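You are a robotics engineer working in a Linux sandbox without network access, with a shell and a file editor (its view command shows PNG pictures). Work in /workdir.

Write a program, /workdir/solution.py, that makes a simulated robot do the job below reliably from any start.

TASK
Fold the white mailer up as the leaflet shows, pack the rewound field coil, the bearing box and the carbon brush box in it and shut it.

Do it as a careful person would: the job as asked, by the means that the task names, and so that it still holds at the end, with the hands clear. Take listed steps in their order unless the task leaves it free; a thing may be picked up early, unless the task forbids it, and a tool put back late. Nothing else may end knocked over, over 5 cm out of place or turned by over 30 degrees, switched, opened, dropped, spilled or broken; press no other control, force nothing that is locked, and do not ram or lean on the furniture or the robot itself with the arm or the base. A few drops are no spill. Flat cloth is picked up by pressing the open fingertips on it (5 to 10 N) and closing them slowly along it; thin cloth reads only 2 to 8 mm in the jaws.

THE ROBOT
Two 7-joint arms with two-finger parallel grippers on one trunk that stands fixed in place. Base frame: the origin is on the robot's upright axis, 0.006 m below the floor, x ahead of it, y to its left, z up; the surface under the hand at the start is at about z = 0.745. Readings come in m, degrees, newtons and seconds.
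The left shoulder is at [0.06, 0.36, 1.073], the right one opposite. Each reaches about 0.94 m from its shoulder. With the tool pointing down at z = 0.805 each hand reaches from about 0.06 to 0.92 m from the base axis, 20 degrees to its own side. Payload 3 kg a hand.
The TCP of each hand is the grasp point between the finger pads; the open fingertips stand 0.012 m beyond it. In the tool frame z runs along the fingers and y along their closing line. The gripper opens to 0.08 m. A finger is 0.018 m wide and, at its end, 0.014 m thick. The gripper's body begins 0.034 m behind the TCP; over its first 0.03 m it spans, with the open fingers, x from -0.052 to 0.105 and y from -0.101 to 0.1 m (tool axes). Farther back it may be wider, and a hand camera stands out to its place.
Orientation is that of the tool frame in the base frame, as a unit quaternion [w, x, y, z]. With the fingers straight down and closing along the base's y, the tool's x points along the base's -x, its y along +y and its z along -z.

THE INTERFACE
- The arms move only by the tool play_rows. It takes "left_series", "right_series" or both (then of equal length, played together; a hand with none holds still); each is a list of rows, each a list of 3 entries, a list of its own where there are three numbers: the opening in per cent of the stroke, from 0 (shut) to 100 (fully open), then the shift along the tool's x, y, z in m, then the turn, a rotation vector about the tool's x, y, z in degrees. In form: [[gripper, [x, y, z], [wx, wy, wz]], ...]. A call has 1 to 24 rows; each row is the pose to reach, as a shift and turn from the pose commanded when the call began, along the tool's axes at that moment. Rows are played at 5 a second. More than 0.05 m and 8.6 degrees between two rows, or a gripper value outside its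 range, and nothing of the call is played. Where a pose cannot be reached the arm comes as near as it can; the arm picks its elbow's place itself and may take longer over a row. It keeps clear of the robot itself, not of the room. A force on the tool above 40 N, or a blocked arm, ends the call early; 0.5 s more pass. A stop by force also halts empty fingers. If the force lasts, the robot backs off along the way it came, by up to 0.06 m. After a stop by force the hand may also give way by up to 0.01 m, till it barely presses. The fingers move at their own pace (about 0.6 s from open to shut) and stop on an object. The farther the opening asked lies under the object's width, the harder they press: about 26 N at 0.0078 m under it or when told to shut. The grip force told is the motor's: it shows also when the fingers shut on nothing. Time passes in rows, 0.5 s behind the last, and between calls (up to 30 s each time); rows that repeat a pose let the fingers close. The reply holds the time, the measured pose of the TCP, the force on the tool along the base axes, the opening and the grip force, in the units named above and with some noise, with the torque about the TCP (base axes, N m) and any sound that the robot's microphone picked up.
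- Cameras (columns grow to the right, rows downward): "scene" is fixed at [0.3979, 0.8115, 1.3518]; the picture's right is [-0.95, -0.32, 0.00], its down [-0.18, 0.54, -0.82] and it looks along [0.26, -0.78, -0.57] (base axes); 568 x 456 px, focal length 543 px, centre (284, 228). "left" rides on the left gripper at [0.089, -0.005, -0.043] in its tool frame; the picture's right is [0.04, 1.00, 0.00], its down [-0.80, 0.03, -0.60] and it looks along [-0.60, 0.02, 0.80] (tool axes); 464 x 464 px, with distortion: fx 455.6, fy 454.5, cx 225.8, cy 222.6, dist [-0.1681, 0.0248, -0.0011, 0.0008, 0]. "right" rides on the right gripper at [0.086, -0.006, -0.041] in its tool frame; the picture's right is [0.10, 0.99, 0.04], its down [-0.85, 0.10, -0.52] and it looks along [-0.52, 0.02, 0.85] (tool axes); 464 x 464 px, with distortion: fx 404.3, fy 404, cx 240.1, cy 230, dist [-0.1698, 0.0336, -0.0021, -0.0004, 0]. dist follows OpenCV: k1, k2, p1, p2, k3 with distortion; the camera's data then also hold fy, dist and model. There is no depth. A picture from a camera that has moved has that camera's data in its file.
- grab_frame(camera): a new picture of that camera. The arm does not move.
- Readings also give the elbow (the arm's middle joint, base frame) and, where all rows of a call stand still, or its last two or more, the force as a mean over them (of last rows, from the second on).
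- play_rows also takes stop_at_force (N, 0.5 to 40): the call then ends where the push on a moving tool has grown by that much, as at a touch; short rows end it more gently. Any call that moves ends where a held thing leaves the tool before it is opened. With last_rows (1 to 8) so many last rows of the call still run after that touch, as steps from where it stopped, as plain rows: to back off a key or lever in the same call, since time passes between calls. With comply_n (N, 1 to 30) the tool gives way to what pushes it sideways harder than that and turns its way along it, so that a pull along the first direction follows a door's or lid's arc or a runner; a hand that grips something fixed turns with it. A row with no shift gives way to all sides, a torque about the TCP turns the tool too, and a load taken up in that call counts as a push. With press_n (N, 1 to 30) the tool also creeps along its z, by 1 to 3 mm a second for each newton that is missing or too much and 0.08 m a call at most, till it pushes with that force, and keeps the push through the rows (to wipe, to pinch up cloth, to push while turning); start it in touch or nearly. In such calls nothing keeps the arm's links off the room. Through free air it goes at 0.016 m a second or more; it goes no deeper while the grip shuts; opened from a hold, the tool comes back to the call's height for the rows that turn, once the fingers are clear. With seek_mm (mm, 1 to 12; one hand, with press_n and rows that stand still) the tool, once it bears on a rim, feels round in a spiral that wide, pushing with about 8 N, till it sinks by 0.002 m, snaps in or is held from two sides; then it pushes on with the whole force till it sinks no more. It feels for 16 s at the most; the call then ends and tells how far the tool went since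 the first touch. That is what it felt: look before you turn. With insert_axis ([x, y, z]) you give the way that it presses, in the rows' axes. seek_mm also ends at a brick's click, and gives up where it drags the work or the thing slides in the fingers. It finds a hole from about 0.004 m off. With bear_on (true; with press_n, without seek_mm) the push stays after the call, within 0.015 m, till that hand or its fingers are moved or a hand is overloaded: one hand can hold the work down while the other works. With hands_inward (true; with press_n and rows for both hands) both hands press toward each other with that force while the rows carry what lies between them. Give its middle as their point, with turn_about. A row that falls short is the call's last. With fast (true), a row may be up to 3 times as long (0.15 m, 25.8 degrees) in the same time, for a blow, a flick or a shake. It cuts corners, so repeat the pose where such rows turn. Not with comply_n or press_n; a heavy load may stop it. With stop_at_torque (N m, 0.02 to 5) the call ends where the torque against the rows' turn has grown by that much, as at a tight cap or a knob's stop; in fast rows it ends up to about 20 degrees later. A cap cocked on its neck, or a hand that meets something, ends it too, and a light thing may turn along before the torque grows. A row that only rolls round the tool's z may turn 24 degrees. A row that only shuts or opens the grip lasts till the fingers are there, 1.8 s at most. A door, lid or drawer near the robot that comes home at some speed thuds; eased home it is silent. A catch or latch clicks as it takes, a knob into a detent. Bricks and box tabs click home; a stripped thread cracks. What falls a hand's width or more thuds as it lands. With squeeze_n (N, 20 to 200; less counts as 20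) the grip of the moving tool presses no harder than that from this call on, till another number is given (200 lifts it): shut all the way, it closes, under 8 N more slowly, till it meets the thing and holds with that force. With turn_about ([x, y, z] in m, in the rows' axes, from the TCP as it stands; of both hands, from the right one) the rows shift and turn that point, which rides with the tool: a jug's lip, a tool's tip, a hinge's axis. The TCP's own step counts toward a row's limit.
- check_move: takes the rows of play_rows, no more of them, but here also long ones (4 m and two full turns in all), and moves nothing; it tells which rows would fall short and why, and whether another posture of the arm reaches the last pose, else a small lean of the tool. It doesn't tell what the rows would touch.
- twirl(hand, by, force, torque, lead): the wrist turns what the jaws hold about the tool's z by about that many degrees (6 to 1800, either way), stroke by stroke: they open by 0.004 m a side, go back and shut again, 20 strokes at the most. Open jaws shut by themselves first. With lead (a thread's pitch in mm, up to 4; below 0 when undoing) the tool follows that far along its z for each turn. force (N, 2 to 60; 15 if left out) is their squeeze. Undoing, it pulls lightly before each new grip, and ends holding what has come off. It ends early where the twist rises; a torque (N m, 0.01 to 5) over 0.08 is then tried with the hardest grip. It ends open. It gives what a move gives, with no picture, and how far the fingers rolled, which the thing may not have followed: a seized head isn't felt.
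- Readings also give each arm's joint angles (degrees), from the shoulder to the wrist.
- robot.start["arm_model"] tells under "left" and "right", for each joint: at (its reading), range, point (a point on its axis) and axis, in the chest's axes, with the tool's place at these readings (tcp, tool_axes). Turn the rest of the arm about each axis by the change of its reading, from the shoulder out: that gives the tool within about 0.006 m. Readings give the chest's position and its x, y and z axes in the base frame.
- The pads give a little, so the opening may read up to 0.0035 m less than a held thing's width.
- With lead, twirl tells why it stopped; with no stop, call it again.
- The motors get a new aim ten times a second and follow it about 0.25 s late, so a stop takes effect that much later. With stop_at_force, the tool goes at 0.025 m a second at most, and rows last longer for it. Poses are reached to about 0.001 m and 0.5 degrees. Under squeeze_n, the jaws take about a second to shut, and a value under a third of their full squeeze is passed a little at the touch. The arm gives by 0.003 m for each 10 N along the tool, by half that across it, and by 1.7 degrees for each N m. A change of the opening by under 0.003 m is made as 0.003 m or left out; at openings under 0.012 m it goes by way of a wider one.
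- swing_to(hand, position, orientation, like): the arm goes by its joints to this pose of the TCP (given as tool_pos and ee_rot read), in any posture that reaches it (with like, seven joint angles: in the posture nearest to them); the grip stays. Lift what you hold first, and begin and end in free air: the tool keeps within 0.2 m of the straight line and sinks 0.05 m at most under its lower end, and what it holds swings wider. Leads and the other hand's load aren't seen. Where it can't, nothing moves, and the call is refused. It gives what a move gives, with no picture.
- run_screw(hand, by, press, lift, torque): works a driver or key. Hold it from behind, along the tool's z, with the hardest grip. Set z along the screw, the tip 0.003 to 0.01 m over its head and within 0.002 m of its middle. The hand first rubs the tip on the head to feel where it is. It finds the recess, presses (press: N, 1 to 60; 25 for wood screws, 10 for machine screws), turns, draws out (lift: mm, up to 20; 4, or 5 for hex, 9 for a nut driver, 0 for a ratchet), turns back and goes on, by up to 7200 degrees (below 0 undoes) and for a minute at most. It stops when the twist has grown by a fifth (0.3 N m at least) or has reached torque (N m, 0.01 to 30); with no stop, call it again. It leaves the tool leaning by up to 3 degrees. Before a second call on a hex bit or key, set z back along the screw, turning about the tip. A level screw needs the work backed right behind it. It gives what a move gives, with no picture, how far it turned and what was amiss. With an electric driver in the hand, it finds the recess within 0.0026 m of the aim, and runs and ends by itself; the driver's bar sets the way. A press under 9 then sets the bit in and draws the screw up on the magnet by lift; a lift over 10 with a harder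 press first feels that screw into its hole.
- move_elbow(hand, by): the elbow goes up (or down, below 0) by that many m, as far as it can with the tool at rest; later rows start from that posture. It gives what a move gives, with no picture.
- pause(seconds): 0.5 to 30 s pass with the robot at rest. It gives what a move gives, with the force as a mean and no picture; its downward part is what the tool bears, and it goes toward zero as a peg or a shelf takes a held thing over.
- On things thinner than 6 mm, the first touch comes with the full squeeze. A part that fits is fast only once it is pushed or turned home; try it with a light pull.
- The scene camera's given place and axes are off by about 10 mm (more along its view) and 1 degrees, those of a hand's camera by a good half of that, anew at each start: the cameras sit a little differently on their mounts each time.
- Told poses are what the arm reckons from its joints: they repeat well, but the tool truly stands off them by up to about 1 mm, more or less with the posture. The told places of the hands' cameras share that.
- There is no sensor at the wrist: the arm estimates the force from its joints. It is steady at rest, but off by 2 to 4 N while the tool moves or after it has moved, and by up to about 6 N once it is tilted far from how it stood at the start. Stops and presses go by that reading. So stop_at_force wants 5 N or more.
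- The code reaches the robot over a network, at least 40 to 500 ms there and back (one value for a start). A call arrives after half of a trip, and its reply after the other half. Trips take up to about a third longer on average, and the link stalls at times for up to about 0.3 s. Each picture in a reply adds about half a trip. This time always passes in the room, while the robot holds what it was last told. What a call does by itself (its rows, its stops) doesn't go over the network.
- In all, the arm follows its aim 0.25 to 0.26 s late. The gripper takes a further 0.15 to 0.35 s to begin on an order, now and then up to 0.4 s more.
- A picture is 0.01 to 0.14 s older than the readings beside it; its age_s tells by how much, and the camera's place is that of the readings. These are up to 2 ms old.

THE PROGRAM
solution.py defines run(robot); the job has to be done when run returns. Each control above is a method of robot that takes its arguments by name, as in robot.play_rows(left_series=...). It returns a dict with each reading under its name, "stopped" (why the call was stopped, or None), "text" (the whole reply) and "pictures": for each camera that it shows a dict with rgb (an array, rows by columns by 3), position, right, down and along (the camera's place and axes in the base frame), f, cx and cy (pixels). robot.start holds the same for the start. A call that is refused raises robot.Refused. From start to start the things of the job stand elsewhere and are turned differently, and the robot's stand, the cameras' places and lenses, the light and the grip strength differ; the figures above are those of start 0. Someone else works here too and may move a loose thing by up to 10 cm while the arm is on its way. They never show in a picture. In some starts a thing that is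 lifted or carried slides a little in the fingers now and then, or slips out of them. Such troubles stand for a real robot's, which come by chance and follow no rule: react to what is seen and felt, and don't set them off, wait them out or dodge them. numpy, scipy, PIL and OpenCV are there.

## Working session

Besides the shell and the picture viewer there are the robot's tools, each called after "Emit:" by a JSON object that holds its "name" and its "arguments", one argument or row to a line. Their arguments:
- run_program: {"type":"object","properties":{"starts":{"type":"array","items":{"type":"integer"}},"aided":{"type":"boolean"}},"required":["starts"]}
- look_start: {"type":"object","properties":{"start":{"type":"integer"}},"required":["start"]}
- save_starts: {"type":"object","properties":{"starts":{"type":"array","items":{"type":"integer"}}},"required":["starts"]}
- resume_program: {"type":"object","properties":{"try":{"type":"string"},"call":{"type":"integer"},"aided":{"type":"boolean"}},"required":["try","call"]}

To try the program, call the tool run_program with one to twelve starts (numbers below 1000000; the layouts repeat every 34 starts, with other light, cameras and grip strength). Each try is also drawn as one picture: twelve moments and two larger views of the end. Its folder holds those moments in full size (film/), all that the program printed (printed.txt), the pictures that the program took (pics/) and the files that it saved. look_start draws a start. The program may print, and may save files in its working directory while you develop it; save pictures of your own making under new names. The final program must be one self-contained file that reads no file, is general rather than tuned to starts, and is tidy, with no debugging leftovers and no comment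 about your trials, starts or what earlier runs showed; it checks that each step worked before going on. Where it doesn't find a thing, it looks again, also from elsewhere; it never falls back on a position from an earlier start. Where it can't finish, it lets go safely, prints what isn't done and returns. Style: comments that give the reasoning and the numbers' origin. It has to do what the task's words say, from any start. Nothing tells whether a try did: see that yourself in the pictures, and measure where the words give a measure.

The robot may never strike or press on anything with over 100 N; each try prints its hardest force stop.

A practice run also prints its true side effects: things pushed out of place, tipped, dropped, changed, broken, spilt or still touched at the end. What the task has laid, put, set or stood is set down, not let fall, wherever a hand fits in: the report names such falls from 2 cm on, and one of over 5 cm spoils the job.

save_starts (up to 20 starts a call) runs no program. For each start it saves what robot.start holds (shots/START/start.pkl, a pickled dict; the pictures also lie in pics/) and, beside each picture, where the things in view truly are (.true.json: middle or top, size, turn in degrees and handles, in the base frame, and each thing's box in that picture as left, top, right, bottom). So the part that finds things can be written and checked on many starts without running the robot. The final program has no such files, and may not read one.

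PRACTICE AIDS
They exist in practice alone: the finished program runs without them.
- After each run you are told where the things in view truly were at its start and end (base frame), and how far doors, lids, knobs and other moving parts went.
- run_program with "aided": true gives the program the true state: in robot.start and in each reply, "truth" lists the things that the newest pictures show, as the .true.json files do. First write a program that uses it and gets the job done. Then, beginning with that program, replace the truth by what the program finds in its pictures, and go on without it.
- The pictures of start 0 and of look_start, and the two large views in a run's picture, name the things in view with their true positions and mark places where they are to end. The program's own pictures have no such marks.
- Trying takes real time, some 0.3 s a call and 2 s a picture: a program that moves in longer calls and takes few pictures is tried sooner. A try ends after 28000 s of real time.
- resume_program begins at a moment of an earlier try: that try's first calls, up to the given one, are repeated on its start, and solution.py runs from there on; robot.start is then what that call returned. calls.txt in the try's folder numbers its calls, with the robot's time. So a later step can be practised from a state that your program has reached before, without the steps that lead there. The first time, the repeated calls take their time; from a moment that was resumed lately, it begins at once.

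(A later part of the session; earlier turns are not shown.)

Emit:
{"name": "run_program", "arguments": {
  "starts": [145,149,204,142,172,224,210,157]
}}

```text
start 145: the program ran to its end; ended at 831 s after 362 calls; force stops 0; side effects: none; picture: runs/108_start145/film.png
truly, at the start (base frame, m): white mailer middle [0.511, 0.266, 0.734], turned 149.0 degrees; rewound field coil middle [0.594, 0.032, 0.742], turned -121.0 degrees; white mailer inside top [0.509, 0.263, 0.736], turned 149.0 degrees; bearing box middle [0.528, 0.502, 0.741], turned 89.0 degrees; carbon brush box middle [0.627, -0.132, 0.742], turned -176.0 degrees; white mailer right front ear middle [0.454, 0.408, 0.734], turned to -0.0 degrees (shut 90.0, open 0.0); white mailer front wall middle [0.559, 0.346, 0.734], turned to -0.0 degrees (shut 90.0, open 0.0); white mailer right outer wall middle [0.4, 0.334, 0.734], turned to -0.0 degrees (shut 90.0, open 0.0); white mailer right wall top middle [0.37, 0.352, 0.734], turned to -0.0 degrees (shut 90.0, open 0.0); white mailer right inner wall middle [0.341, 0.37, 0.734], turned to -0.0 degrees (shut 90.0, open 0.0); white mailer left lid wing middle [0.509, 0.051, 0.734], turned to -0.0 degrees (shut 90.0, open 0.0); white mailer tuck flap middle [0.369, 0.034, 0.734], turned to 0.0 degrees (shut 90.0, open 0.0); white mailer lid middle [0.415, 0.109, 0.734], turned to -0.0 degrees (shut 90.0, open 0.0); white mailer right back ear middle [0.359, 0.252, 0.734], turned to -0.0 degrees (shut 90.0, open 0.0); white mailer left back ear middle [0.568, 0.124, 0.734], turned to -0.0 degrees (shut 90.0, open 0.0); white mailer left front ear middle [0.663, 0.281, 0.734], turned to -0.0 degrees (shut 90.0, open 0.0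)
truly, at the end (base frame, m): white mailer left wall top middle [0.473, 0.1, 0.797], turned to 89.4 degrees (shut 90.0, open 0.0); white mailer right wall top middle [0.484, -0.09, 0.797], turned to 90.1 degrees (shut 90.0, open 0.0); white mailer left lid wing middle [0.474, 0.091, 0.772], turned to 92.9 degrees (shut 90.0, open 0.0); white mailer right lid wing middle [0.483, -0.082, 0.772], turned to 89.1 degrees (shut 90.0, open 0.0); white mailer left outer wall middle [0.473, 0.103, 0.766], turned to 89.6 degrees (shut 90.0, open 0.0); white mailer right outer wall middle [0.484, -0.093, 0.766], turned to 89.6 degrees (shut 90.0, open 0.0); white mailer left inner wall middle [0.473, 0.096, 0.766], turned to 89.9 degrees (shut 90.0, open 0.0); white mailer right inner wall middle [0.483, -0.086, 0.766], turned to 89.3 degrees (shut 90.0, open 0.0); white mailer lid middle [0.479, 0.005, 0.795], turned to 91.0 degrees (shut 90.0, open 0.0); white mailer front wall middle [0.417, 0.002, 0.766], turned to 89.2 degrees (shut 90.0, open 0.0); white mailer tuck flap middle [0.42, 0.002, 0.765], turned to 88.6 degrees (shut 90.0, open 0.0); white mailer back wall middle [0.539, 0.008, 0.766], turned to 91.2 degrees (shut 90.0, open 0.0)
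truly, parts that move: white mailer right front ear turns from 90 (shut) to 0 (open) degrees: -0 at the start, -0 to 133.3 on the way, 89.5 at the end; white mailer front wall turns from 90 (shut) to 0 (open) degrees: -0 at the start, -0 to 132.6 on the way, 89.2 at the end; white mailer right outer wall turns from 90 (shut) to 0 (open) degrees: -0 at the start, -0.1 to 91.7 on the way, 89.6 at the end; white mailer right wall top turns from 90 (shut) to 0 (open) degrees: -0 at the start, -0.1 to 99.3 on the way, 90.1 at the end; white mailer right inner wall turns from 90 (shut) to 0 (open) degrees: -0 at the start, -0 to 105.2 on the way, 89.3 at the end; white mailer left lid wing turns from 90 (shut) to 0 (open) degrees: -0 at the start, -0.1 to 172 on the way, 92.9 at the end; white mailer tuck flap turns from 90 (shut) to 0 (open) degrees: 0 at the start, -1.2 to 114.3 on the way, 88.6 at the end; white mailer lid turns from 90 (shut) to 0 (open) degrees: -0 at the start, -0.7 to 91 on the way, 91 at the end
The mailer is folded, packed and shut.

start 149: the program ran to its end; ended at 827 s after 371 calls; force stops 1, the hardest at 40 N; side effects: none; picture: runs/108_start149/film.png
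truly, at the start (base frame, m): white mailer middle [0.528, 0.073, 0.743], turned -109.0 degrees; rewound field coil middle [0.743, -0.128, 0.751], turned 141.0 degrees; white mailer inside top [0.532, 0.071, 0.745], turned -109.0 degrees; bearing box middle [0.663, 0.416, 0.751], turned -28.0 degrees; carbon brush box middle [0.598, -0.215, 0.751], turned -19.0 degrees; white mailer left front ear middle [0.481, 0.218, 0.743], turned to -0.0 degrees (shut 90.0, open 0.0); white mailer left outer wall middle [0.57, 0.196, 0.743], turned to 0.0 degrees (shut 90.0, open 0.0); white mailer left wall top middle [0.581, 0.229, 0.743], turned to 0.0 degrees (shut 90.0, open 0.0); white mailer front wall middle [0.44, 0.102, 0.743], turned to 0.0 degrees (shut 90.0, open 0.0); white mailer left inner wall middle [0.592, 0.261, 0.743], turned to 0.0 degrees (shut 90.0, open 0.0); white mailer right inner wall middle [0.464, -0.116, 0.743], turned to 0.0 degrees (shut 90.0, open 0.0); white mailer left back ear middle [0.654, 0.159, 0.743], turned to 0.0 degrees (shut 90.0, open 0.0); white mailer right wall top middle [0.475, -0.084, 0.743], turned to 0.0 degrees (shut 90.0, open 0.0); white mailer right outer wall middle [0.487, -0.051, 0.743], turned to 0.0 degrees (shut 90.0, open 0.0); white mailer back wall middle [0.617, 0.043, 0.743], turned to -0.0 degrees (shut 90.0, open 0.0); white mailer right back ear middle [0.576, -0.073, 0.743], turned to 0.0 degrees (shut 90.0, open 0.0)
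truly, at the end (base frame, m): white mailer right wall top middle [0.547, -0.095, 0.806], turned to 89.7 degrees (shut 90.0, open 0.0); white mailer left wall top middle [0.535, 0.095, 0.806], turned to 90.0 degrees (shut 90.0, open 0.0); white mailer right lid wing middle [0.546, -0.087, 0.781], turned to 89.0 degrees (shut 90.0, open 0.0); white mailer left lid wing middle [0.536, 0.086, 0.781], turned to 93.0 degrees (shut 90.0, open 0.0); white mailer right outer wall middle [0.547, -0.098, 0.775], turned to 89.6 degrees (shut 90.0, open 0.0); white mailer left outer wall middle [0.535, 0.099, 0.775], turned to 89.6 degrees (shut 90.0, open 0.0); white mailer right inner wall middle [0.546, -0.091, 0.775], turned to 89.6 degrees (shut 90.0, open 0.0); white mailer left inner wall middle [0.535, 0.091, 0.775], turned to 89.4 degrees (shut 90.0, open 0.0); white mailer lid middle [0.541, 0.0, 0.804], turned to 90.6 degrees (shut 90.0, open 0.0); white mailer tuck flap middle [0.482, -0.003, 0.774], turned to 89.0 degrees (shut 90.0, open 0.0); white mailer front wall middle [0.479, -0.004, 0.775], turned to 89.2 degrees (shut 90.0, open 0.0); white mailer back wall middle [0.602, 0.004, 0.775], turned to 91.2 degrees (shut 90.0, open 0.0)
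truly, parts that move: white mailer left front ear turns from 90 (shut) to 0 (open) degrees: -0 at the start, -0.1 to 161.2 on the way, 89.5 at the end; white mailer left outer wall turns from 90 (shut) to 0 (open) degrees: 0 at the start, -1.7 to 90.4 on the way, 89.6 at the end; white mailer left wall top turns from 90 (shut) to 0 (open) degrees: 0 at the start, -0.1 to 99.3 on the way, 90 at the end; white mailer front wall turns from 90 (shut) to 0 (open) degrees: 0 at the start, 0 to 134 on the way, 89.2 at the end; white mailer left inner wall turns from 90 (shut) to 0 (open) degrees: 0 at the start, 0 to 101.9 on the way, 89.4 at the end; white mailer right inner wall turns from 90 (shut) to 0 (open) degrees: 0 at the start, -0.1 to 109.7 on the way, 89.6 at the end; white mailer left back ear turns from 90 (shut) to 0 (open) degrees: 0 at the start, 0 to 161.5 on the way, 89.5 at the end; white mailer right wall top turns from 90 (shut) to 0 (open) degrees: 0 at the start, -0.2 to 99.3 on the way, 89.7 at the end
While folding the back wall up: stopped in row 7 (right hand): the force on the tool passed its limit at 40 N (the readings are from after the stop); the commanded pose is now the measured one
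While packing the rewound field coil: the right hand does not hold the rewound field coil
While packing the bearing box: the left hand does not hold the bearing box
The mailer is folded, packed and shut.

start 204: the program ran to its end; ended at 767 s after 357 calls; force stops 0; side effects: none; picture: runs/108_start204/film.png
truly, at the start (base frame, m): white mailer middle [0.568, 0.105, 0.747], turned -121.0 degrees; rewound field coil middle [0.58, -0.238, 0.755], turned 170.0 degrees; white mailer inside top [0.572, 0.103, 0.748], turned -121.0 degrees; bearing box middle [0.807, 0.404, 0.754], turned 81.0 degrees; carbon brush box middle [0.709, -0.158, 0.754], turned -80.0 degrees; white mailer left inner wall middle [0.671, 0.275, 0.747], turned to 0.0 degrees (shut 90.0, open 0.0); white mailer left front ear middle [0.553, 0.257, 0.747], turned to -0.0 degrees (shut 90.0, open 0.0); white mailer left wall top middle [0.654, 0.246, 0.747], turned to 0.0 degrees (shut 90.0, open 0.0); white mailer left outer wall middle [0.636, 0.216, 0.747], turned to 0.0 degrees (shut 90.0, open 0.0); white mailer left back ear middle [0.71, 0.162, 0.747], turned to 0.0 degrees (shut 90.0, open 0.0); white mailer front wall middle [0.489, 0.153, 0.747], turned to 0.0 degrees (shut 90.0, open 0.0); white mailer right back ear middle [0.583, -0.047, 0.747], turned to 0.0 degrees (shut 90.0, open 0.0); white mailer right lid wing middle [0.67, -0.085, 0.747], turned to 0.0 degrees (shut 90.0, open 0.0); white mailer back wall middle [0.648, 0.057, 0.747], turned to -0.0 degrees (shut 90.0, open 0.0); white mailer right inner wall middle [0.465, -0.065, 0.747], turned to 0.0 degrees (shut 90.0, open 0.0); white mailer right wall top middle [0.483, -0.036,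 0.747], turned to 0.0 degrees (shut 90.0, open 0.0)
truly, at the end (base frame, m): white mailer left wall top middle [0.533, 0.096, 0.81], turned to 89.6 degrees (shut 90.0, open 0.0); white mailer right wall top middle [0.546, -0.094, 0.81], turned to 88.9 degrees (shut 90.0, open 0.0); white mailer left lid wing middle [0.534, 0.087, 0.784], turned to 92.4 degrees (shut 90.0, open 0.0); white mailer right lid wing middle [0.545, -0.087, 0.784], turned to 89.1 degrees (shut 90.0, open 0.0); white mailer left outer wall middle [0.533, 0.099, 0.779], turned to 89.6 degrees (shut 90.0, open 0.0); white mailer right outer wall middle [0.546, -0.098, 0.779], turned to 89.6 degrees (shut 90.0, open 0.0); white mailer left inner wall middle [0.534, 0.092, 0.779], turned to 89.8 degrees (shut 90.0, open 0.0); white mailer right inner wall middle [0.545, -0.091, 0.779], turned to 90.5 degrees (shut 90.0, open 0.0); white mailer lid middle [0.54, 0.001, 0.808], turned to 91.0 degrees (shut 90.0, open 0.0); white mailer front wall middle [0.478, -0.003, 0.778], turned to 89.2 degrees (shut 90.0, open 0.0); white mailer tuck flap middle [0.481, -0.003, 0.777], turned to 88.6 degrees (shut 90.0, open 0.0); white mailer back wall middle [0.6, 0.005, 0.779], turned to 91.2 degrees (shut 90.0, open 0.0)
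truly, parts that move: white mailer left inner wall turns from 90 (shut) to 0 (open) degrees: 0 at the start, 0 to 109.6 on the way, 89.8 at the end; white mailer left front ear turns from 90 (shut) to 0 (open) degrees: -0 at the start, -0.1 to 161.6 on the way, 89.5 at the end; white mailer left wall top turns from 90 (shut) to 0 (open) degrees: 0 at the start, -0.1 to 99.4 on the way, 89.6 at the end; white mailer left outer wall turns from 90 (shut) to 0 (open) degrees: 0 at the start, -1.5 to 90.4 on the way, 89.6 at the end; white mailer left back ear turns from 90 (shut) to 0 (open) degrees: 0 at the start, 0 to 160.2 on the way, 89.6 at the end; white mailer front wall turns from 90 (shut) to 0 (open) degrees: 0 at the start, 0 to 131.5 on the way, 89.2 at the end; white mailer right back ear turns from 90 (shut) to 0 (open) degrees: 0 at the start, 0 to 134.2 on the way, 89.6 at the end; white mailer right lid wing turns from 90 (shut) to 0 (open) degrees: 0 at the start, -0.1 to 172 on the way, 89.1 at the end
While packing the bearing box: a finger came down on something at the bearing box
The mailer is folded, packed and shut.

start 142: the program ran to its end; ended at 863 s after 357 calls; force stops 1, the hardest at 47 N; side effects: none; picture: runs/108_start142/film.png
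truly, at the start (base frame, m): white mailer middle [0.477, 0.139, 0.749], turned -81.0 degrees; rewound field coil middle [0.66, 0.495, 0.756], turned -75.0 degrees; white mailer inside top [0.481, 0.14, 0.751], turned -81.0 degrees; bearing box middle [0.551, -0.143, 0.756], turned -41.0 degrees; carbon brush box middle [0.547, -0.302, 0.756], turned 60.0 degrees; white mailer right inner wall middle [0.507, -0.058, 0.749], turned to 0.0 degrees (shut 90.0, open 0.0); white mailer right wall top middle [0.502, -0.024, 0.749], turned to 0.0 degrees (shut 90.0, open 0.0); white mailer right back ear middle [0.586, 0.032, 0.749], turned to 0.0 degrees (shut 90.0, open 0.0); white mailer right outer wall middle [0.496, 0.011, 0.749], turned to 0.0 degrees (shut 90.0, open 0.0); white mailer right lid wing middle [0.677, 0.058, 0.749], turned to 0.0 degrees (shut 90.0, open 0.0); white mailer left outer wall middle [0.457, 0.268, 0.749], turned to 0.0 degrees (shut 90.0, open 0.0); white mailer left back ear middle [0.549, 0.274, 0.749], turned to 0.0 degrees (shut 90.0, open 0.0); white mailer left wall top middle [0.452, 0.302, 0.749], turned to 0.0 degrees (shut 90.0, open 0.0); white mailer left inner wall middle [0.447, 0.336, 0.749], turned to 0.0 degrees (shut 90.0, open 0.0); white mailer back wall middle [0.569, 0.153, 0.749], turned to -0.0 degrees (shut 90.0, open 0.0); white mailer left front ear middle [0.368, 0.246, 0.749], turned to -0.0 degrees (shut 90.0, open 0.0)
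truly, at the end (base frame, m): white mailer right wall top middle [0.509, -0.096, 0.812], turned to 90.1 degrees (shut 90.0, open 0.0); white mailer left wall top middle [0.495, 0.094, 0.812], turned to 89.6 degrees (shut 90.0, open 0.0); white mailer right lid wing middle [0.508, -0.089, 0.787], turned to 89.0 degrees (shut 90.0, open 0.0); white mailer left lid wing middle [0.496, 0.084, 0.787], turned to 93.1 degrees (shut 90.0, open 0.0); white mailer right outer wall middle [0.509, -0.1, 0.781], turned to 89.6 degrees (shut 90.0, open 0.0); white mailer left outer wall middle [0.495, 0.097, 0.781], turned to 89.6 degrees (shut 90.0, open 0.0); white mailer right inner wall middle [0.509, -0.093, 0.781], turned to 89.3 degrees (shut 90.0, open 0.0); white mailer left inner wall middle [0.496, 0.09, 0.781], turned to 89.8 degrees (shut 90.0, open 0.0); white mailer lid middle [0.502, -0.001, 0.811], turned to 90.0 degrees (shut 90.0, open 0.0); white mailer tuck flap middle [0.443, -0.005, 0.781], turned to 89.6 degrees (shut 90.0, open 0.0); white mailer front wall middle [0.44, -0.006, 0.78], turned to 89.1 degrees (shut 90.0, open 0.0); white mailer back wall middle [0.563, 0.003, 0.781], turned to 91.2 degrees (shut 90.0, open 0.0)
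truly, parts that move: white mailer right inner wall turns from 90 (shut) to 0 (open) degrees: 0 at the start, 0 to 103.5 on the way, 89.3 at the end; white mailer right wall top turns from 90 (shut) to 0 (open) degrees: 0 at the start, -0.1 to 99.2 on the way, 90.1 at the end; white mailer right back ear turns from 90 (shut) to 0 (open) degrees: 0 at the start, 0 to 126.6 on the way, 89.6 at the end; white mailer right outer wall turns from 90 (shut) to 0 (open) degrees: 0 at the start, 0 to 91.3 on the way, 89.6 at the end; white mailer right lid wing turns from 90 (shut) to 0 (open) degrees: 0 at the start, 0 to 172 on the way, 89 at the end; white mailer left outer wall turns from 90 (shut) to 0 (open) degrees: 0 at the start, -2.7 to 90.4 on the way, 89.6 at the end; white mailer left back ear turns from 90 (shut) to 0 (open) degrees: 0 at the start, 0 to 160.6 on the way, 89.6 at the end; white mailer left wall top turns from 90 (shut) to 0 (open) degrees: 0 at the start, -0.1 to 99.3 on the way, 89.6 at the end
While making room where the bearing box lies: the right hand does not hold the bearing box
While packing the carbon brush box: the right hand does not hold the carbon brush box
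The mailer is folded, packed and shut.

start 172: the program ran to its end; ended at 764 s after 331 calls; force stops 0; side effects: none; picture: runs/108_start172/film.png
truly, at the start (base frame, m): white mailer middle [0.499, 0.012, 0.75], turned -59.0 degrees; rewound field coil middle [0.597, 0.431, 0.758], turned 102.0 degrees; white mailer inside top [0.503, 0.015, 0.751], turned -59.0 degrees; bearing box middle [0.655, -0.156, 0.76], turned 67.0 degrees; carbon brush box middle [0.469, -0.304, 0.757], turned -70.0 degrees; white mailer left lid wing middle [0.603, 0.202, 0.75], turned to 0.0 degrees (shut 90.0, open 0.0); white mailer left back ear middle [0.516, 0.165, 0.75], turned to 0.0 degrees (shut 90.0, open 0.0); white mailer lid middle [0.658, 0.106, 0.75], turned to -0.0 degrees (shut 90.0, open 0.0); white mailer right inner wall middle [0.601, -0.159, 0.75], turned to -0.0 degrees (shut 90.0, open 0.0); white mailer right front ear middle [0.483, -0.14, 0.75], turned to -0.0 degrees (shut 90.0, open 0.0); white mailer right wall top middle [0.583, -0.129, 0.75], turned to -0.0 degrees (shut 90.0, open 0.0); white mailer tuck flap middle [0.734, 0.151, 0.75], turned to -0.0 degrees (shut 90.0, open 0.0); white mailer right outer wall middle [0.565, -0.099, 0.75], turned to 0.0 degrees (shut 90.0, open 0.0); white mailer back wall middle [0.58, 0.06, 0.75], turned to 0.0 degrees (shut 90.0, open 0.0); white mailer left outer wall middle [0.433, 0.124, 0.75], turned to 0.0 degrees (shut 90.0, open 0.0); white mailer left wall top middle [0.415, 0.154, 0.75], turned to -0.0 degrees (shut 90.0, open 0.0)
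truly, at the end (base frame, m): white mailer right wall top middle [0.485, -0.093, 0.813], turned to 90.3 degrees (shut 90.0, open 0.0); white mailer left wall top middle [0.476, 0.097, 0.813], turned to 89.9 degrees (shut 90.0, open 0.0); white mailer right lid wing middle [0.484, -0.086, 0.787], turned to 89.1 degrees (shut 90.0, open 0.0); white mailer left lid wing middle [0.477, 0.087, 0.787], turned to 93.2 degrees (shut 90.0, open 0.0); white mailer right outer wall middle [0.485, -0.097, 0.781], turned to 89.6 degrees (shut 90.0, open 0.0); white mailer left outer wall middle [0.476, 0.1, 0.781], turned to 89.6 degrees (shut 90.0, open 0.0); white mailer right inner wall middle [0.485, -0.09, 0.782], turned to 89.0 degrees (shut 90.0, open 0.0); white mailer left inner wall middle [0.477, 0.093, 0.782], turned to 89.5 degrees (shut 90.0, open 0.0); white mailer lid middle [0.481, 0.002, 0.811], turned to 90.5 degrees (shut 90.0, open 0.0); white mailer tuck flap middle [0.422, -0.001, 0.781], turned to 89.2 degrees (shut 90.0, open 0.0); white mailer front wall middle [0.419, -0.001, 0.781], turned to 89.1 degrees (shut 90.0, open 0.0); white mailer back wall middle [0.541, 0.004, 0.781], turned to 91.2 degrees (shut 90.0, open 0.0)
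truly, parts that move: white mailer left lid wing turns from 90 (shut) to 0 (open) degrees: 0 at the start, 0 to 172 on the way, 93.2 at the end; white mailer left back ear turns from 90 (shut) to 0 (open) degrees: 0 at the start, 0 to 159.9 on the way, 89.5 at the end; white mailer lid turns from 90 (shut) to 0 (open) degrees: -0 at the start, -0.8 to 90.5 on the way, 90.5 at the end; white mailer right inner wall turns from 90 (shut) to 0 (open) degrees: -0 at the start, -0 to 107.7 on the way, 89 at the end; white mailer right front ear turns from 90 (shut) to 0 (open) degrees: -0 at the start, -0.2 to 133.5 on the way, 89.5 at the end; white mailer right wall top turns from 90 (shut) to 0 (open) degrees: -0 at the start, -0.1 to 99.2 on the way, 90.3 at the end; white mailer tuck flap turns from 90 (shut) to 0 (open) degrees: -0 at the start, -0.8 to 114.9 on the way, 89.2 at the end; white mailer right outer wall turns from 90 (shut) to 0 (open) degrees: 0 at the start, -0.2 to 91.6 on the way, 89.6 at the end
The mailer is folded, packed and shut.

start 224: the program ran to its end; ended at 714 s after 333 calls; force stops 0; side effects: none; picture: runs/108_start224/film.png
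truly, at the start (base frame, m): white mailer middle [0.485, 0.092, 0.736], turned -100.0 degrees; rewound field coil middle [0.63, -0.118, 0.743], turned -57.0 degrees; white mailer inside top [0.489, 0.091, 0.738], turned -100.0 degrees; bearing box middle [0.573, 0.459, 0.743], turned -61.0 degrees; carbon brush box middle [0.59, -0.205, 0.744], turned -155.0 degrees; white mailer left inner wall middle [0.52, 0.288, 0.736], turned to 0.0 degrees (shut 90.0, open 0.0); white mailer left wall top middle [0.514, 0.254, 0.736], turned to 0.0 degrees (shut 90.0, open 0.0); white mailer left back ear middle [0.597, 0.196, 0.736], turned to 0.0 degrees (shut 90.0, open 0.0); white mailer left outer wall middle [0.508, 0.22, 0.736], turned to 0.0 degrees (shut 90.0, open 0.0); white mailer left lid wing middle [0.687, 0.168, 0.736], turned to 0.0 degrees (shut 90.0, open 0.0); white mailer left front ear middle [0.416, 0.228, 0.736], turned to -0.0 degrees (shut 90.0, open 0.0); white mailer back wall middle [0.577, 0.075, 0.736], turned to -0.0 degrees (shut 90.0, open 0.0); white mailer right lid wing middle [0.648, -0.049, 0.736], turned to 0.0 degrees (shut 90.0, open 0.0); white mailer right back ear middle [0.554, -0.045, 0.736], turned to 0.0 degrees (shut 90.0, open 0.0); white mailer lid middle [0.667, 0.059, 0.736], turned to -0.0 degrees (shut 90.0, open 0.0); white mailer front wall middle [0.394, 0.108, 0.736], turned to 0.0 degrees (shut 90.0, open 0.0)
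truly, at the end (base frame, m): white mailer left wall top middle [0.496, 0.099, 0.799], turned to 89.1 degrees (shut 90.0, open 0.0); white mailer right wall top middle [0.508, -0.091, 0.799], turned to 88.9 degrees (shut 90.0, open 0.0); white mailer left lid wing middle [0.497, 0.09, 0.773], turned to 93.3 degrees (shut 90.0, open 0.0); white mailer right lid wing middle [0.508, -0.083, 0.773], turned to 89.4 degrees (shut 90.0, open 0.0); white mailer left outer wall middle [0.496, 0.103, 0.768], turned to 89.6 degrees (shut 90.0, open 0.0); white mailer right outer wall middle [0.508, -0.094, 0.768], turned to 89.6 degrees (shut 90.0, open 0.0); white mailer left inner wall middle [0.496, 0.096, 0.768], turned to 90.3 degrees (shut 90.0, open 0.0); white mailer right inner wall middle [0.508, -0.087, 0.768], turned to 90.4 degrees (shut 90.0, open 0.0); white mailer lid middle [0.502, 0.004, 0.797], turned to 91.0 degrees (shut 90.0, open 0.0); white mailer front wall middle [0.44, 0.001, 0.767], turned to 89.2 degrees (shut 90.0, open 0.0); white mailer tuck flap middle [0.443, 0.001, 0.766], turned to 88.6 degrees (shut 90.0, open 0.0); white mailer back wall middle [0.563, 0.008, 0.768], turned to 91.2 degrees (shut 90.0, open 0.0)
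truly, parts that move: white mailer left inner wall turns from 90 (shut) to 0 (open) degrees: 0 at the start, 0 to 109.1 on the way, 90.3 at the end; white mailer left wall top turns from 90 (shut) to 0 (open) degrees: 0 at the start, -0.1 to 99.3 on the way, 89.1 at the end; white mailer left back ear turns from 90 (shut) to 0 (open) degrees: 0 at the start, 0 to 161.4 on the way, 89.6 at the end; white mailer left outer wall turns from 90 (shut) to 0 (open) degrees: 0 at the start, -1.9 to 90.4 on the way, 89.6 at the end; white mailer left lid wing turns from 90 (shut) to 0 (open) degrees: 0 at the start, -0.2 to 172 on the way, 93.3 at the end; white mailer left front ear turns from 90 (shut) to 0 (open) degrees: -0 at the start, -0.1 to 161.5 on the way, 89.5 at the end; white mailer back wall turns from 90 (shut) to 0 (open) degrees: -0 at the start, -0 to 91.2 on the way, 91.2 at the end; white mailer right lid wing turns from 90 (shut) to 0 (open) degrees: 0 at the start, -0.1 to 172 on the way, 89.4 at the end
The mailer is folded, packed and shut.

start 210: the program ran to its end; ended at 779 s after 332 calls; force stops 0; side effects: none; picture: runs/108_start210/film.png
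truly, at the start (base frame, m): white mailer middle [0.477, 0.139, 0.749], turned -81.0 degrees; rewound field coil middle [0.66, 0.495, 0.756], turned -75.0 degrees; white mailer inside top [0.481, 0.14, 0.751], turned -81.0 degrees; bearing box middle [0.551, -0.143, 0.756], turned -41.0 degrees; carbon brush box middle [0.547, -0.302, 0.756], turned 60.0 degrees; white mailer right inner wall middle [0.507, -0.058, 0.749], turned to 0.0 degrees (shut 90.0, open 0.0); white mailer right wall top middle [0.502, -0.024, 0.749], turned to 0.0 degrees (shut 90.0, open 0.0); white mailer left back ear middle [0.549, 0.274, 0.749], turned to 0.0 degrees (shut 90.0, open 0.0); white mailer right outer wall middle [0.496, 0.011, 0.749], turned to 0.0 degrees (shut 90.0, open 0.0); white mailer left lid wing middle [0.643, 0.276, 0.749], turned to 0.0 degrees (shut 90.0, open 0.0); white mailer right back ear middle [0.586, 0.032, 0.749], turned to 0.0 degrees (shut 90.0, open 0.0); white mailer left wall top middle [0.452, 0.302, 0.749], turned to 0.0 degrees (shut 90.0, open 0.0); white mailer left inner wall middle [0.447, 0.336, 0.749], turned to 0.0 degrees (shut 90.0, open 0.0); white mailer left outer wall middle [0.457, 0.268, 0.749], turned to 0.0 degrees (shut 90.0, open 0.0); white mailer right front ear middle [0.405, 0.004, 0.749], turned to -0.0 degrees (shut 90.0, open 0.0); white mailer back wall middle [0.569, 0.153, 0.749], turned to -0.0 degrees (shut 90.0, open 0.0)
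truly, at the end (base frame, m): white mailer left wall top middle [0.496, 0.096, 0.812], turned to 90.1 degrees (shut 90.0, open 0.0); white mailer right wall top middle [0.507, -0.094, 0.812], turned to 89.9 degrees (shut 90.0, open 0.0); white mailer right lid wing middle [0.507, -0.087, 0.787], turned to 89.1 degrees (shut 90.0, open 0.0); white mailer left lid wing middle [0.497, 0.086, 0.787], turned to 93.9 degrees (shut 90.0, open 0.0); white mailer left outer wall middle [0.496, 0.099, 0.781], turned to 89.6 degrees (shut 90.0, open 0.0); white mailer right outer wall middle [0.507, -0.098, 0.781], turned to 89.6 degrees (shut 90.0, open 0.0); white mailer left inner wall middle [0.496, 0.092, 0.781], turned to 89.3 degrees (shut 90.0, open 0.0); white mailer right inner wall middle [0.507, -0.091, 0.781], turned to 89.4 degrees (shut 90.0, open 0.0); white mailer lid middle [0.502, 0.001, 0.81], turned to 90.6 degrees (shut 90.0, open 0.0); white mailer tuck flap middle [0.443, -0.003, 0.78], turned to 89.0 degrees (shut 90.0, open 0.0); white mailer front wall middle [0.44, -0.003, 0.78], turned to 89.2 degrees (shut 90.0, open 0.0); white mailer back wall middle [0.562, 0.004, 0.781], turned to 91.2 degrees (shut 90.0, open 0.0)
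truly, parts that move: white mailer right inner wall turns from 90 (shut) to 0 (open) degrees: 0 at the start, 0 to 109.7 on the way, 89.4 at the end; white mailer right wall top turns from 90 (shut) to 0 (open) degrees: 0 at the start, -0.1 to 99.3 on the way, 89.9 at the end; white mailer left back ear turns from 90 (shut) to 0 (open) degrees: 0 at the start, 0 to 162.8 on the way, 89.6 at the end; white mailer right outer wall turns from 90 (shut) to 0 (open) degrees: 0 at the start, -0.2 to 91.6 on the way, 89.6 at the end; white mailer left lid wing turns from 90 (shut) to 0 (open) degrees: 0 at the start, 0 to 172 on the way, 93.9 at the end; white mailer right back ear turns from 90 (shut) to 0 (open) degrees: 0 at the start, -0.1 to 126.7 on the way, 89.6 at the end; white mailer left wall top turns from 90 (shut) to 0 (open) degrees: 0 at the start, -0.1 to 99.4 on the way, 90.1 at the end; white mailer left inner wall turns from 90 (shut) to 0 (open) degrees: 0 at the start, 0 to 106.4 on the way, 89.3 at the end
The mailer is folded, packed and shut.

start 157: the program ran to its end; ended at 734 s after 348 calls; force stops 0; side effects: none; picture: runs/108_start157/film.png
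truly, at the start (base frame, m): white mailer middle [0.529, 0.145, 0.751], turned -123.0 degrees; rewound field coil middle [0.653, -0.119, 0.758], turned 55.0 degrees; white mailer inside top [0.533, 0.142, 0.752], turned -123.0 degrees; bearing box middle [0.718, 0.428, 0.758], turned -138.0 degrees; carbon brush box middle [0.46, -0.213, 0.758], turned -63.0 degrees; white mailer right lid wing middle [0.624, -0.049, 0.751], turned to 0.0 degrees (shut 90.0, open 0.0); white mailer right back ear middle [0.539, -0.008, 0.751], turned to 0.0 degrees (shut 90.0, open 0.0); white mailer left front ear middle [0.519, 0.297, 0.751], turned to -0.0 degrees (shut 90.0, open 0.0); white mailer right inner wall middle [0.421, -0.022, 0.751], turned to 0.0 degrees (shut 90.0, open 0.0); white mailer right wall top middle [0.439, 0.006, 0.751], turned to 0.0 degrees (shut 90.0, open 0.0); white mailer right outer wall middle [0.458, 0.036, 0.751], turned to 0.0 degrees (shut 90.0, open 0.0); white mailer left outer wall middle [0.6, 0.253, 0.751], turned to 0.0 degrees (shut 90.0, open 0.0); white mailer left wall top middle [0.619, 0.283, 0.751], turned to 0.0 degrees (shut 90.0, open 0.0); white mailer front wall middle [0.451, 0.195, 0.751], turned to 0.0 degrees (shut 90.0, open 0.0); white mailer left inner wall middle [0.638, 0.311, 0.751], turned to 0.0 degrees (shut 90.0, open 0.0); white mailer lid middle [0.684, 0.044, 0.751], turned to -0.0 degrees (shut 90.0, open 0.0)
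truly, at the end (base frame, m): white mailer left wall top middle [0.483, 0.097, 0.814], turned to 89.9 degrees (shut 90.0, open 0.0); white mailer right wall top middle [0.503, -0.092, 0.814], turned to 90.4 degrees (shut 90.0, open 0.0); white mailer left lid wing middle [0.484, 0.088, 0.788], turned to 92.4 degrees (shut 90.0, open 0.0); white mailer left outer wall middle [0.482, 0.101, 0.782], turned to 89.6 degrees (shut 90.0, open 0.0); white mailer right lid wing middle [0.502, -0.084, 0.788], turned to 89.4 degrees (shut 90.0, open 0.0); white mailer left inner wall middle [0.483, 0.093, 0.783], turned to 89.5 degrees (shut 90.0, open 0.0); white mailer right outer wall middle [0.503, -0.095, 0.782], turned to 89.6 degrees (shut 90.0, open 0.0); white mailer right inner wall middle [0.502, -0.088, 0.783], turned to 88.9 degrees (shut 90.0, open 0.0); white mailer lid middle [0.493, 0.003, 0.811], turned to 91.0 degrees (shut 90.0, open 0.0); white mailer front wall middle [0.431, -0.004, 0.782], turned to 89.2 degrees (shut 90.0, open 0.0); white mailer tuck flap middle [0.434, -0.004, 0.781], turned to 88.6 degrees (shut 90.0, open 0.0); white mailer back wall middle [0.553, 0.009, 0.782], turned to 91.2 degrees (shut 90.0, open 0.0)
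truly, parts that move: white mailer right lid wing turns from 90 (shut) to 0 (open) degrees: 0 at the start, -0.2 to 172 on the way, 89.4 at the end; white mailer right back ear turns from 90 (shut) to 0 (open) degrees: 0 at the start, -0.1 to 132.2 on the way, 89.6 at the end; white mailer left front ear turns from 90 (shut) to 0 (open) degrees: -0 at the start, -0.2 to 160.6 on the way, 89.5 at the end; white mailer right inner wall turns from 90 (shut) to 0 (open) degrees: 0 at the start, -0.1 to 105.9 on the way, 88.9 at the end; white mailer right wall top turns from 90 (shut) to 0 (open) degrees: 0 at the start, -0.2 to 99.3 on the way, 90.4 at the end; white mailer right outer wall turns from 90 (shut) to 0 (open) degrees: 0 at the start, -0.5 to 91.6 on the way, 89.6 at the end; white mailer left outer wall turns from 90 (shut) to 0 (open) degrees: 0 at the start, -0.4 to 90.4 on the way, 89.6 at the end; white mailer left wall top turns from 90 (shut) to 0 (open) degrees: 0 at the start, -0.1 to 99.3 on the way, 89.9 at the end
While packing the bearing box: the left hand does not hold the bearing box
The mailer is folded, packed and shut.
```

```bash
cd /workdir; ls runs/108_start149/pics | tail -12; grep -n -i "force\|stop" runs/108_start149/calls.txt | head; head -5 runs/108_start149/calls.txt; python3 - <<'E'
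import glob,cv2,numpy as np
ims=[]
for d in sorted(glob.glob('runs/108_*')):
    p=sorted(glob.glob(d+'/pics/*.png'))
    im=cv2.imread(p[-3]); cv2.putText(im,d[-8:],(5,20),0,0.7,(0,0,255),2); ims.append(cv2.resize(im,(400,400)))
cv2.imwrite('tmp/a.png',np.vstack([np.hstack(ims[:4]),np.hstack(ims[4:])]))
E
```

```text
360_right.json
360_right.png
374_left.json
374_left.png
376_left.json
376_left.png
377_right.json
377_right.png
420_left.json
420_left.png
421_right.json
421_right.png
1 2.6 s play_rows
2 2.8 s grab_frame
3 3.0 s grab_frame
4 5.3 s play_rows
5 5.5 s grab_frame
```

View /workdir/tmp/a.png

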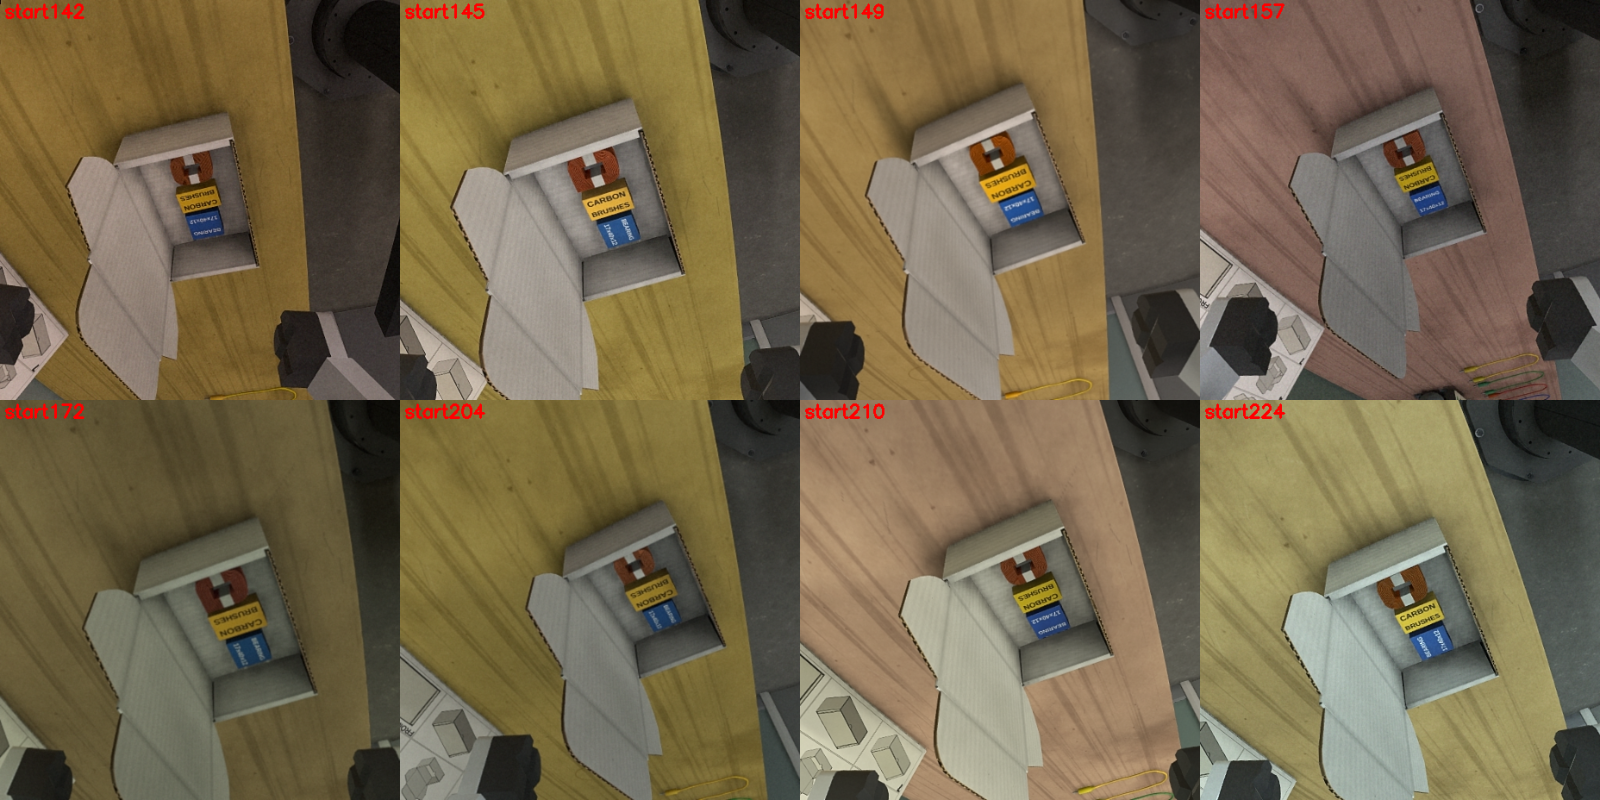

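View /workdir/runs/108_start149/film.png

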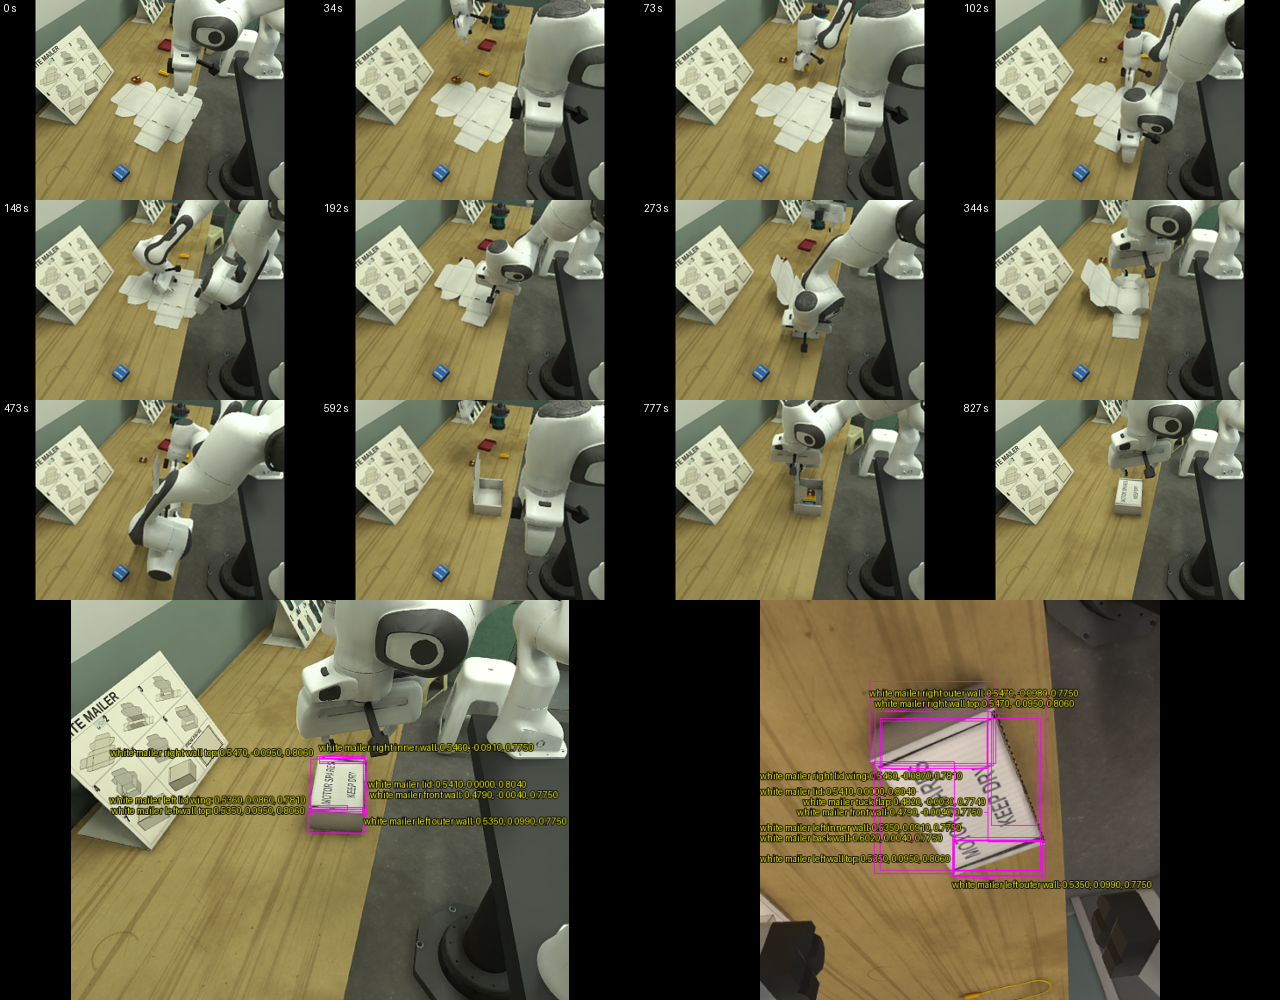

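```bash
cd /workdir && ./full
```

```text
(no output)
```

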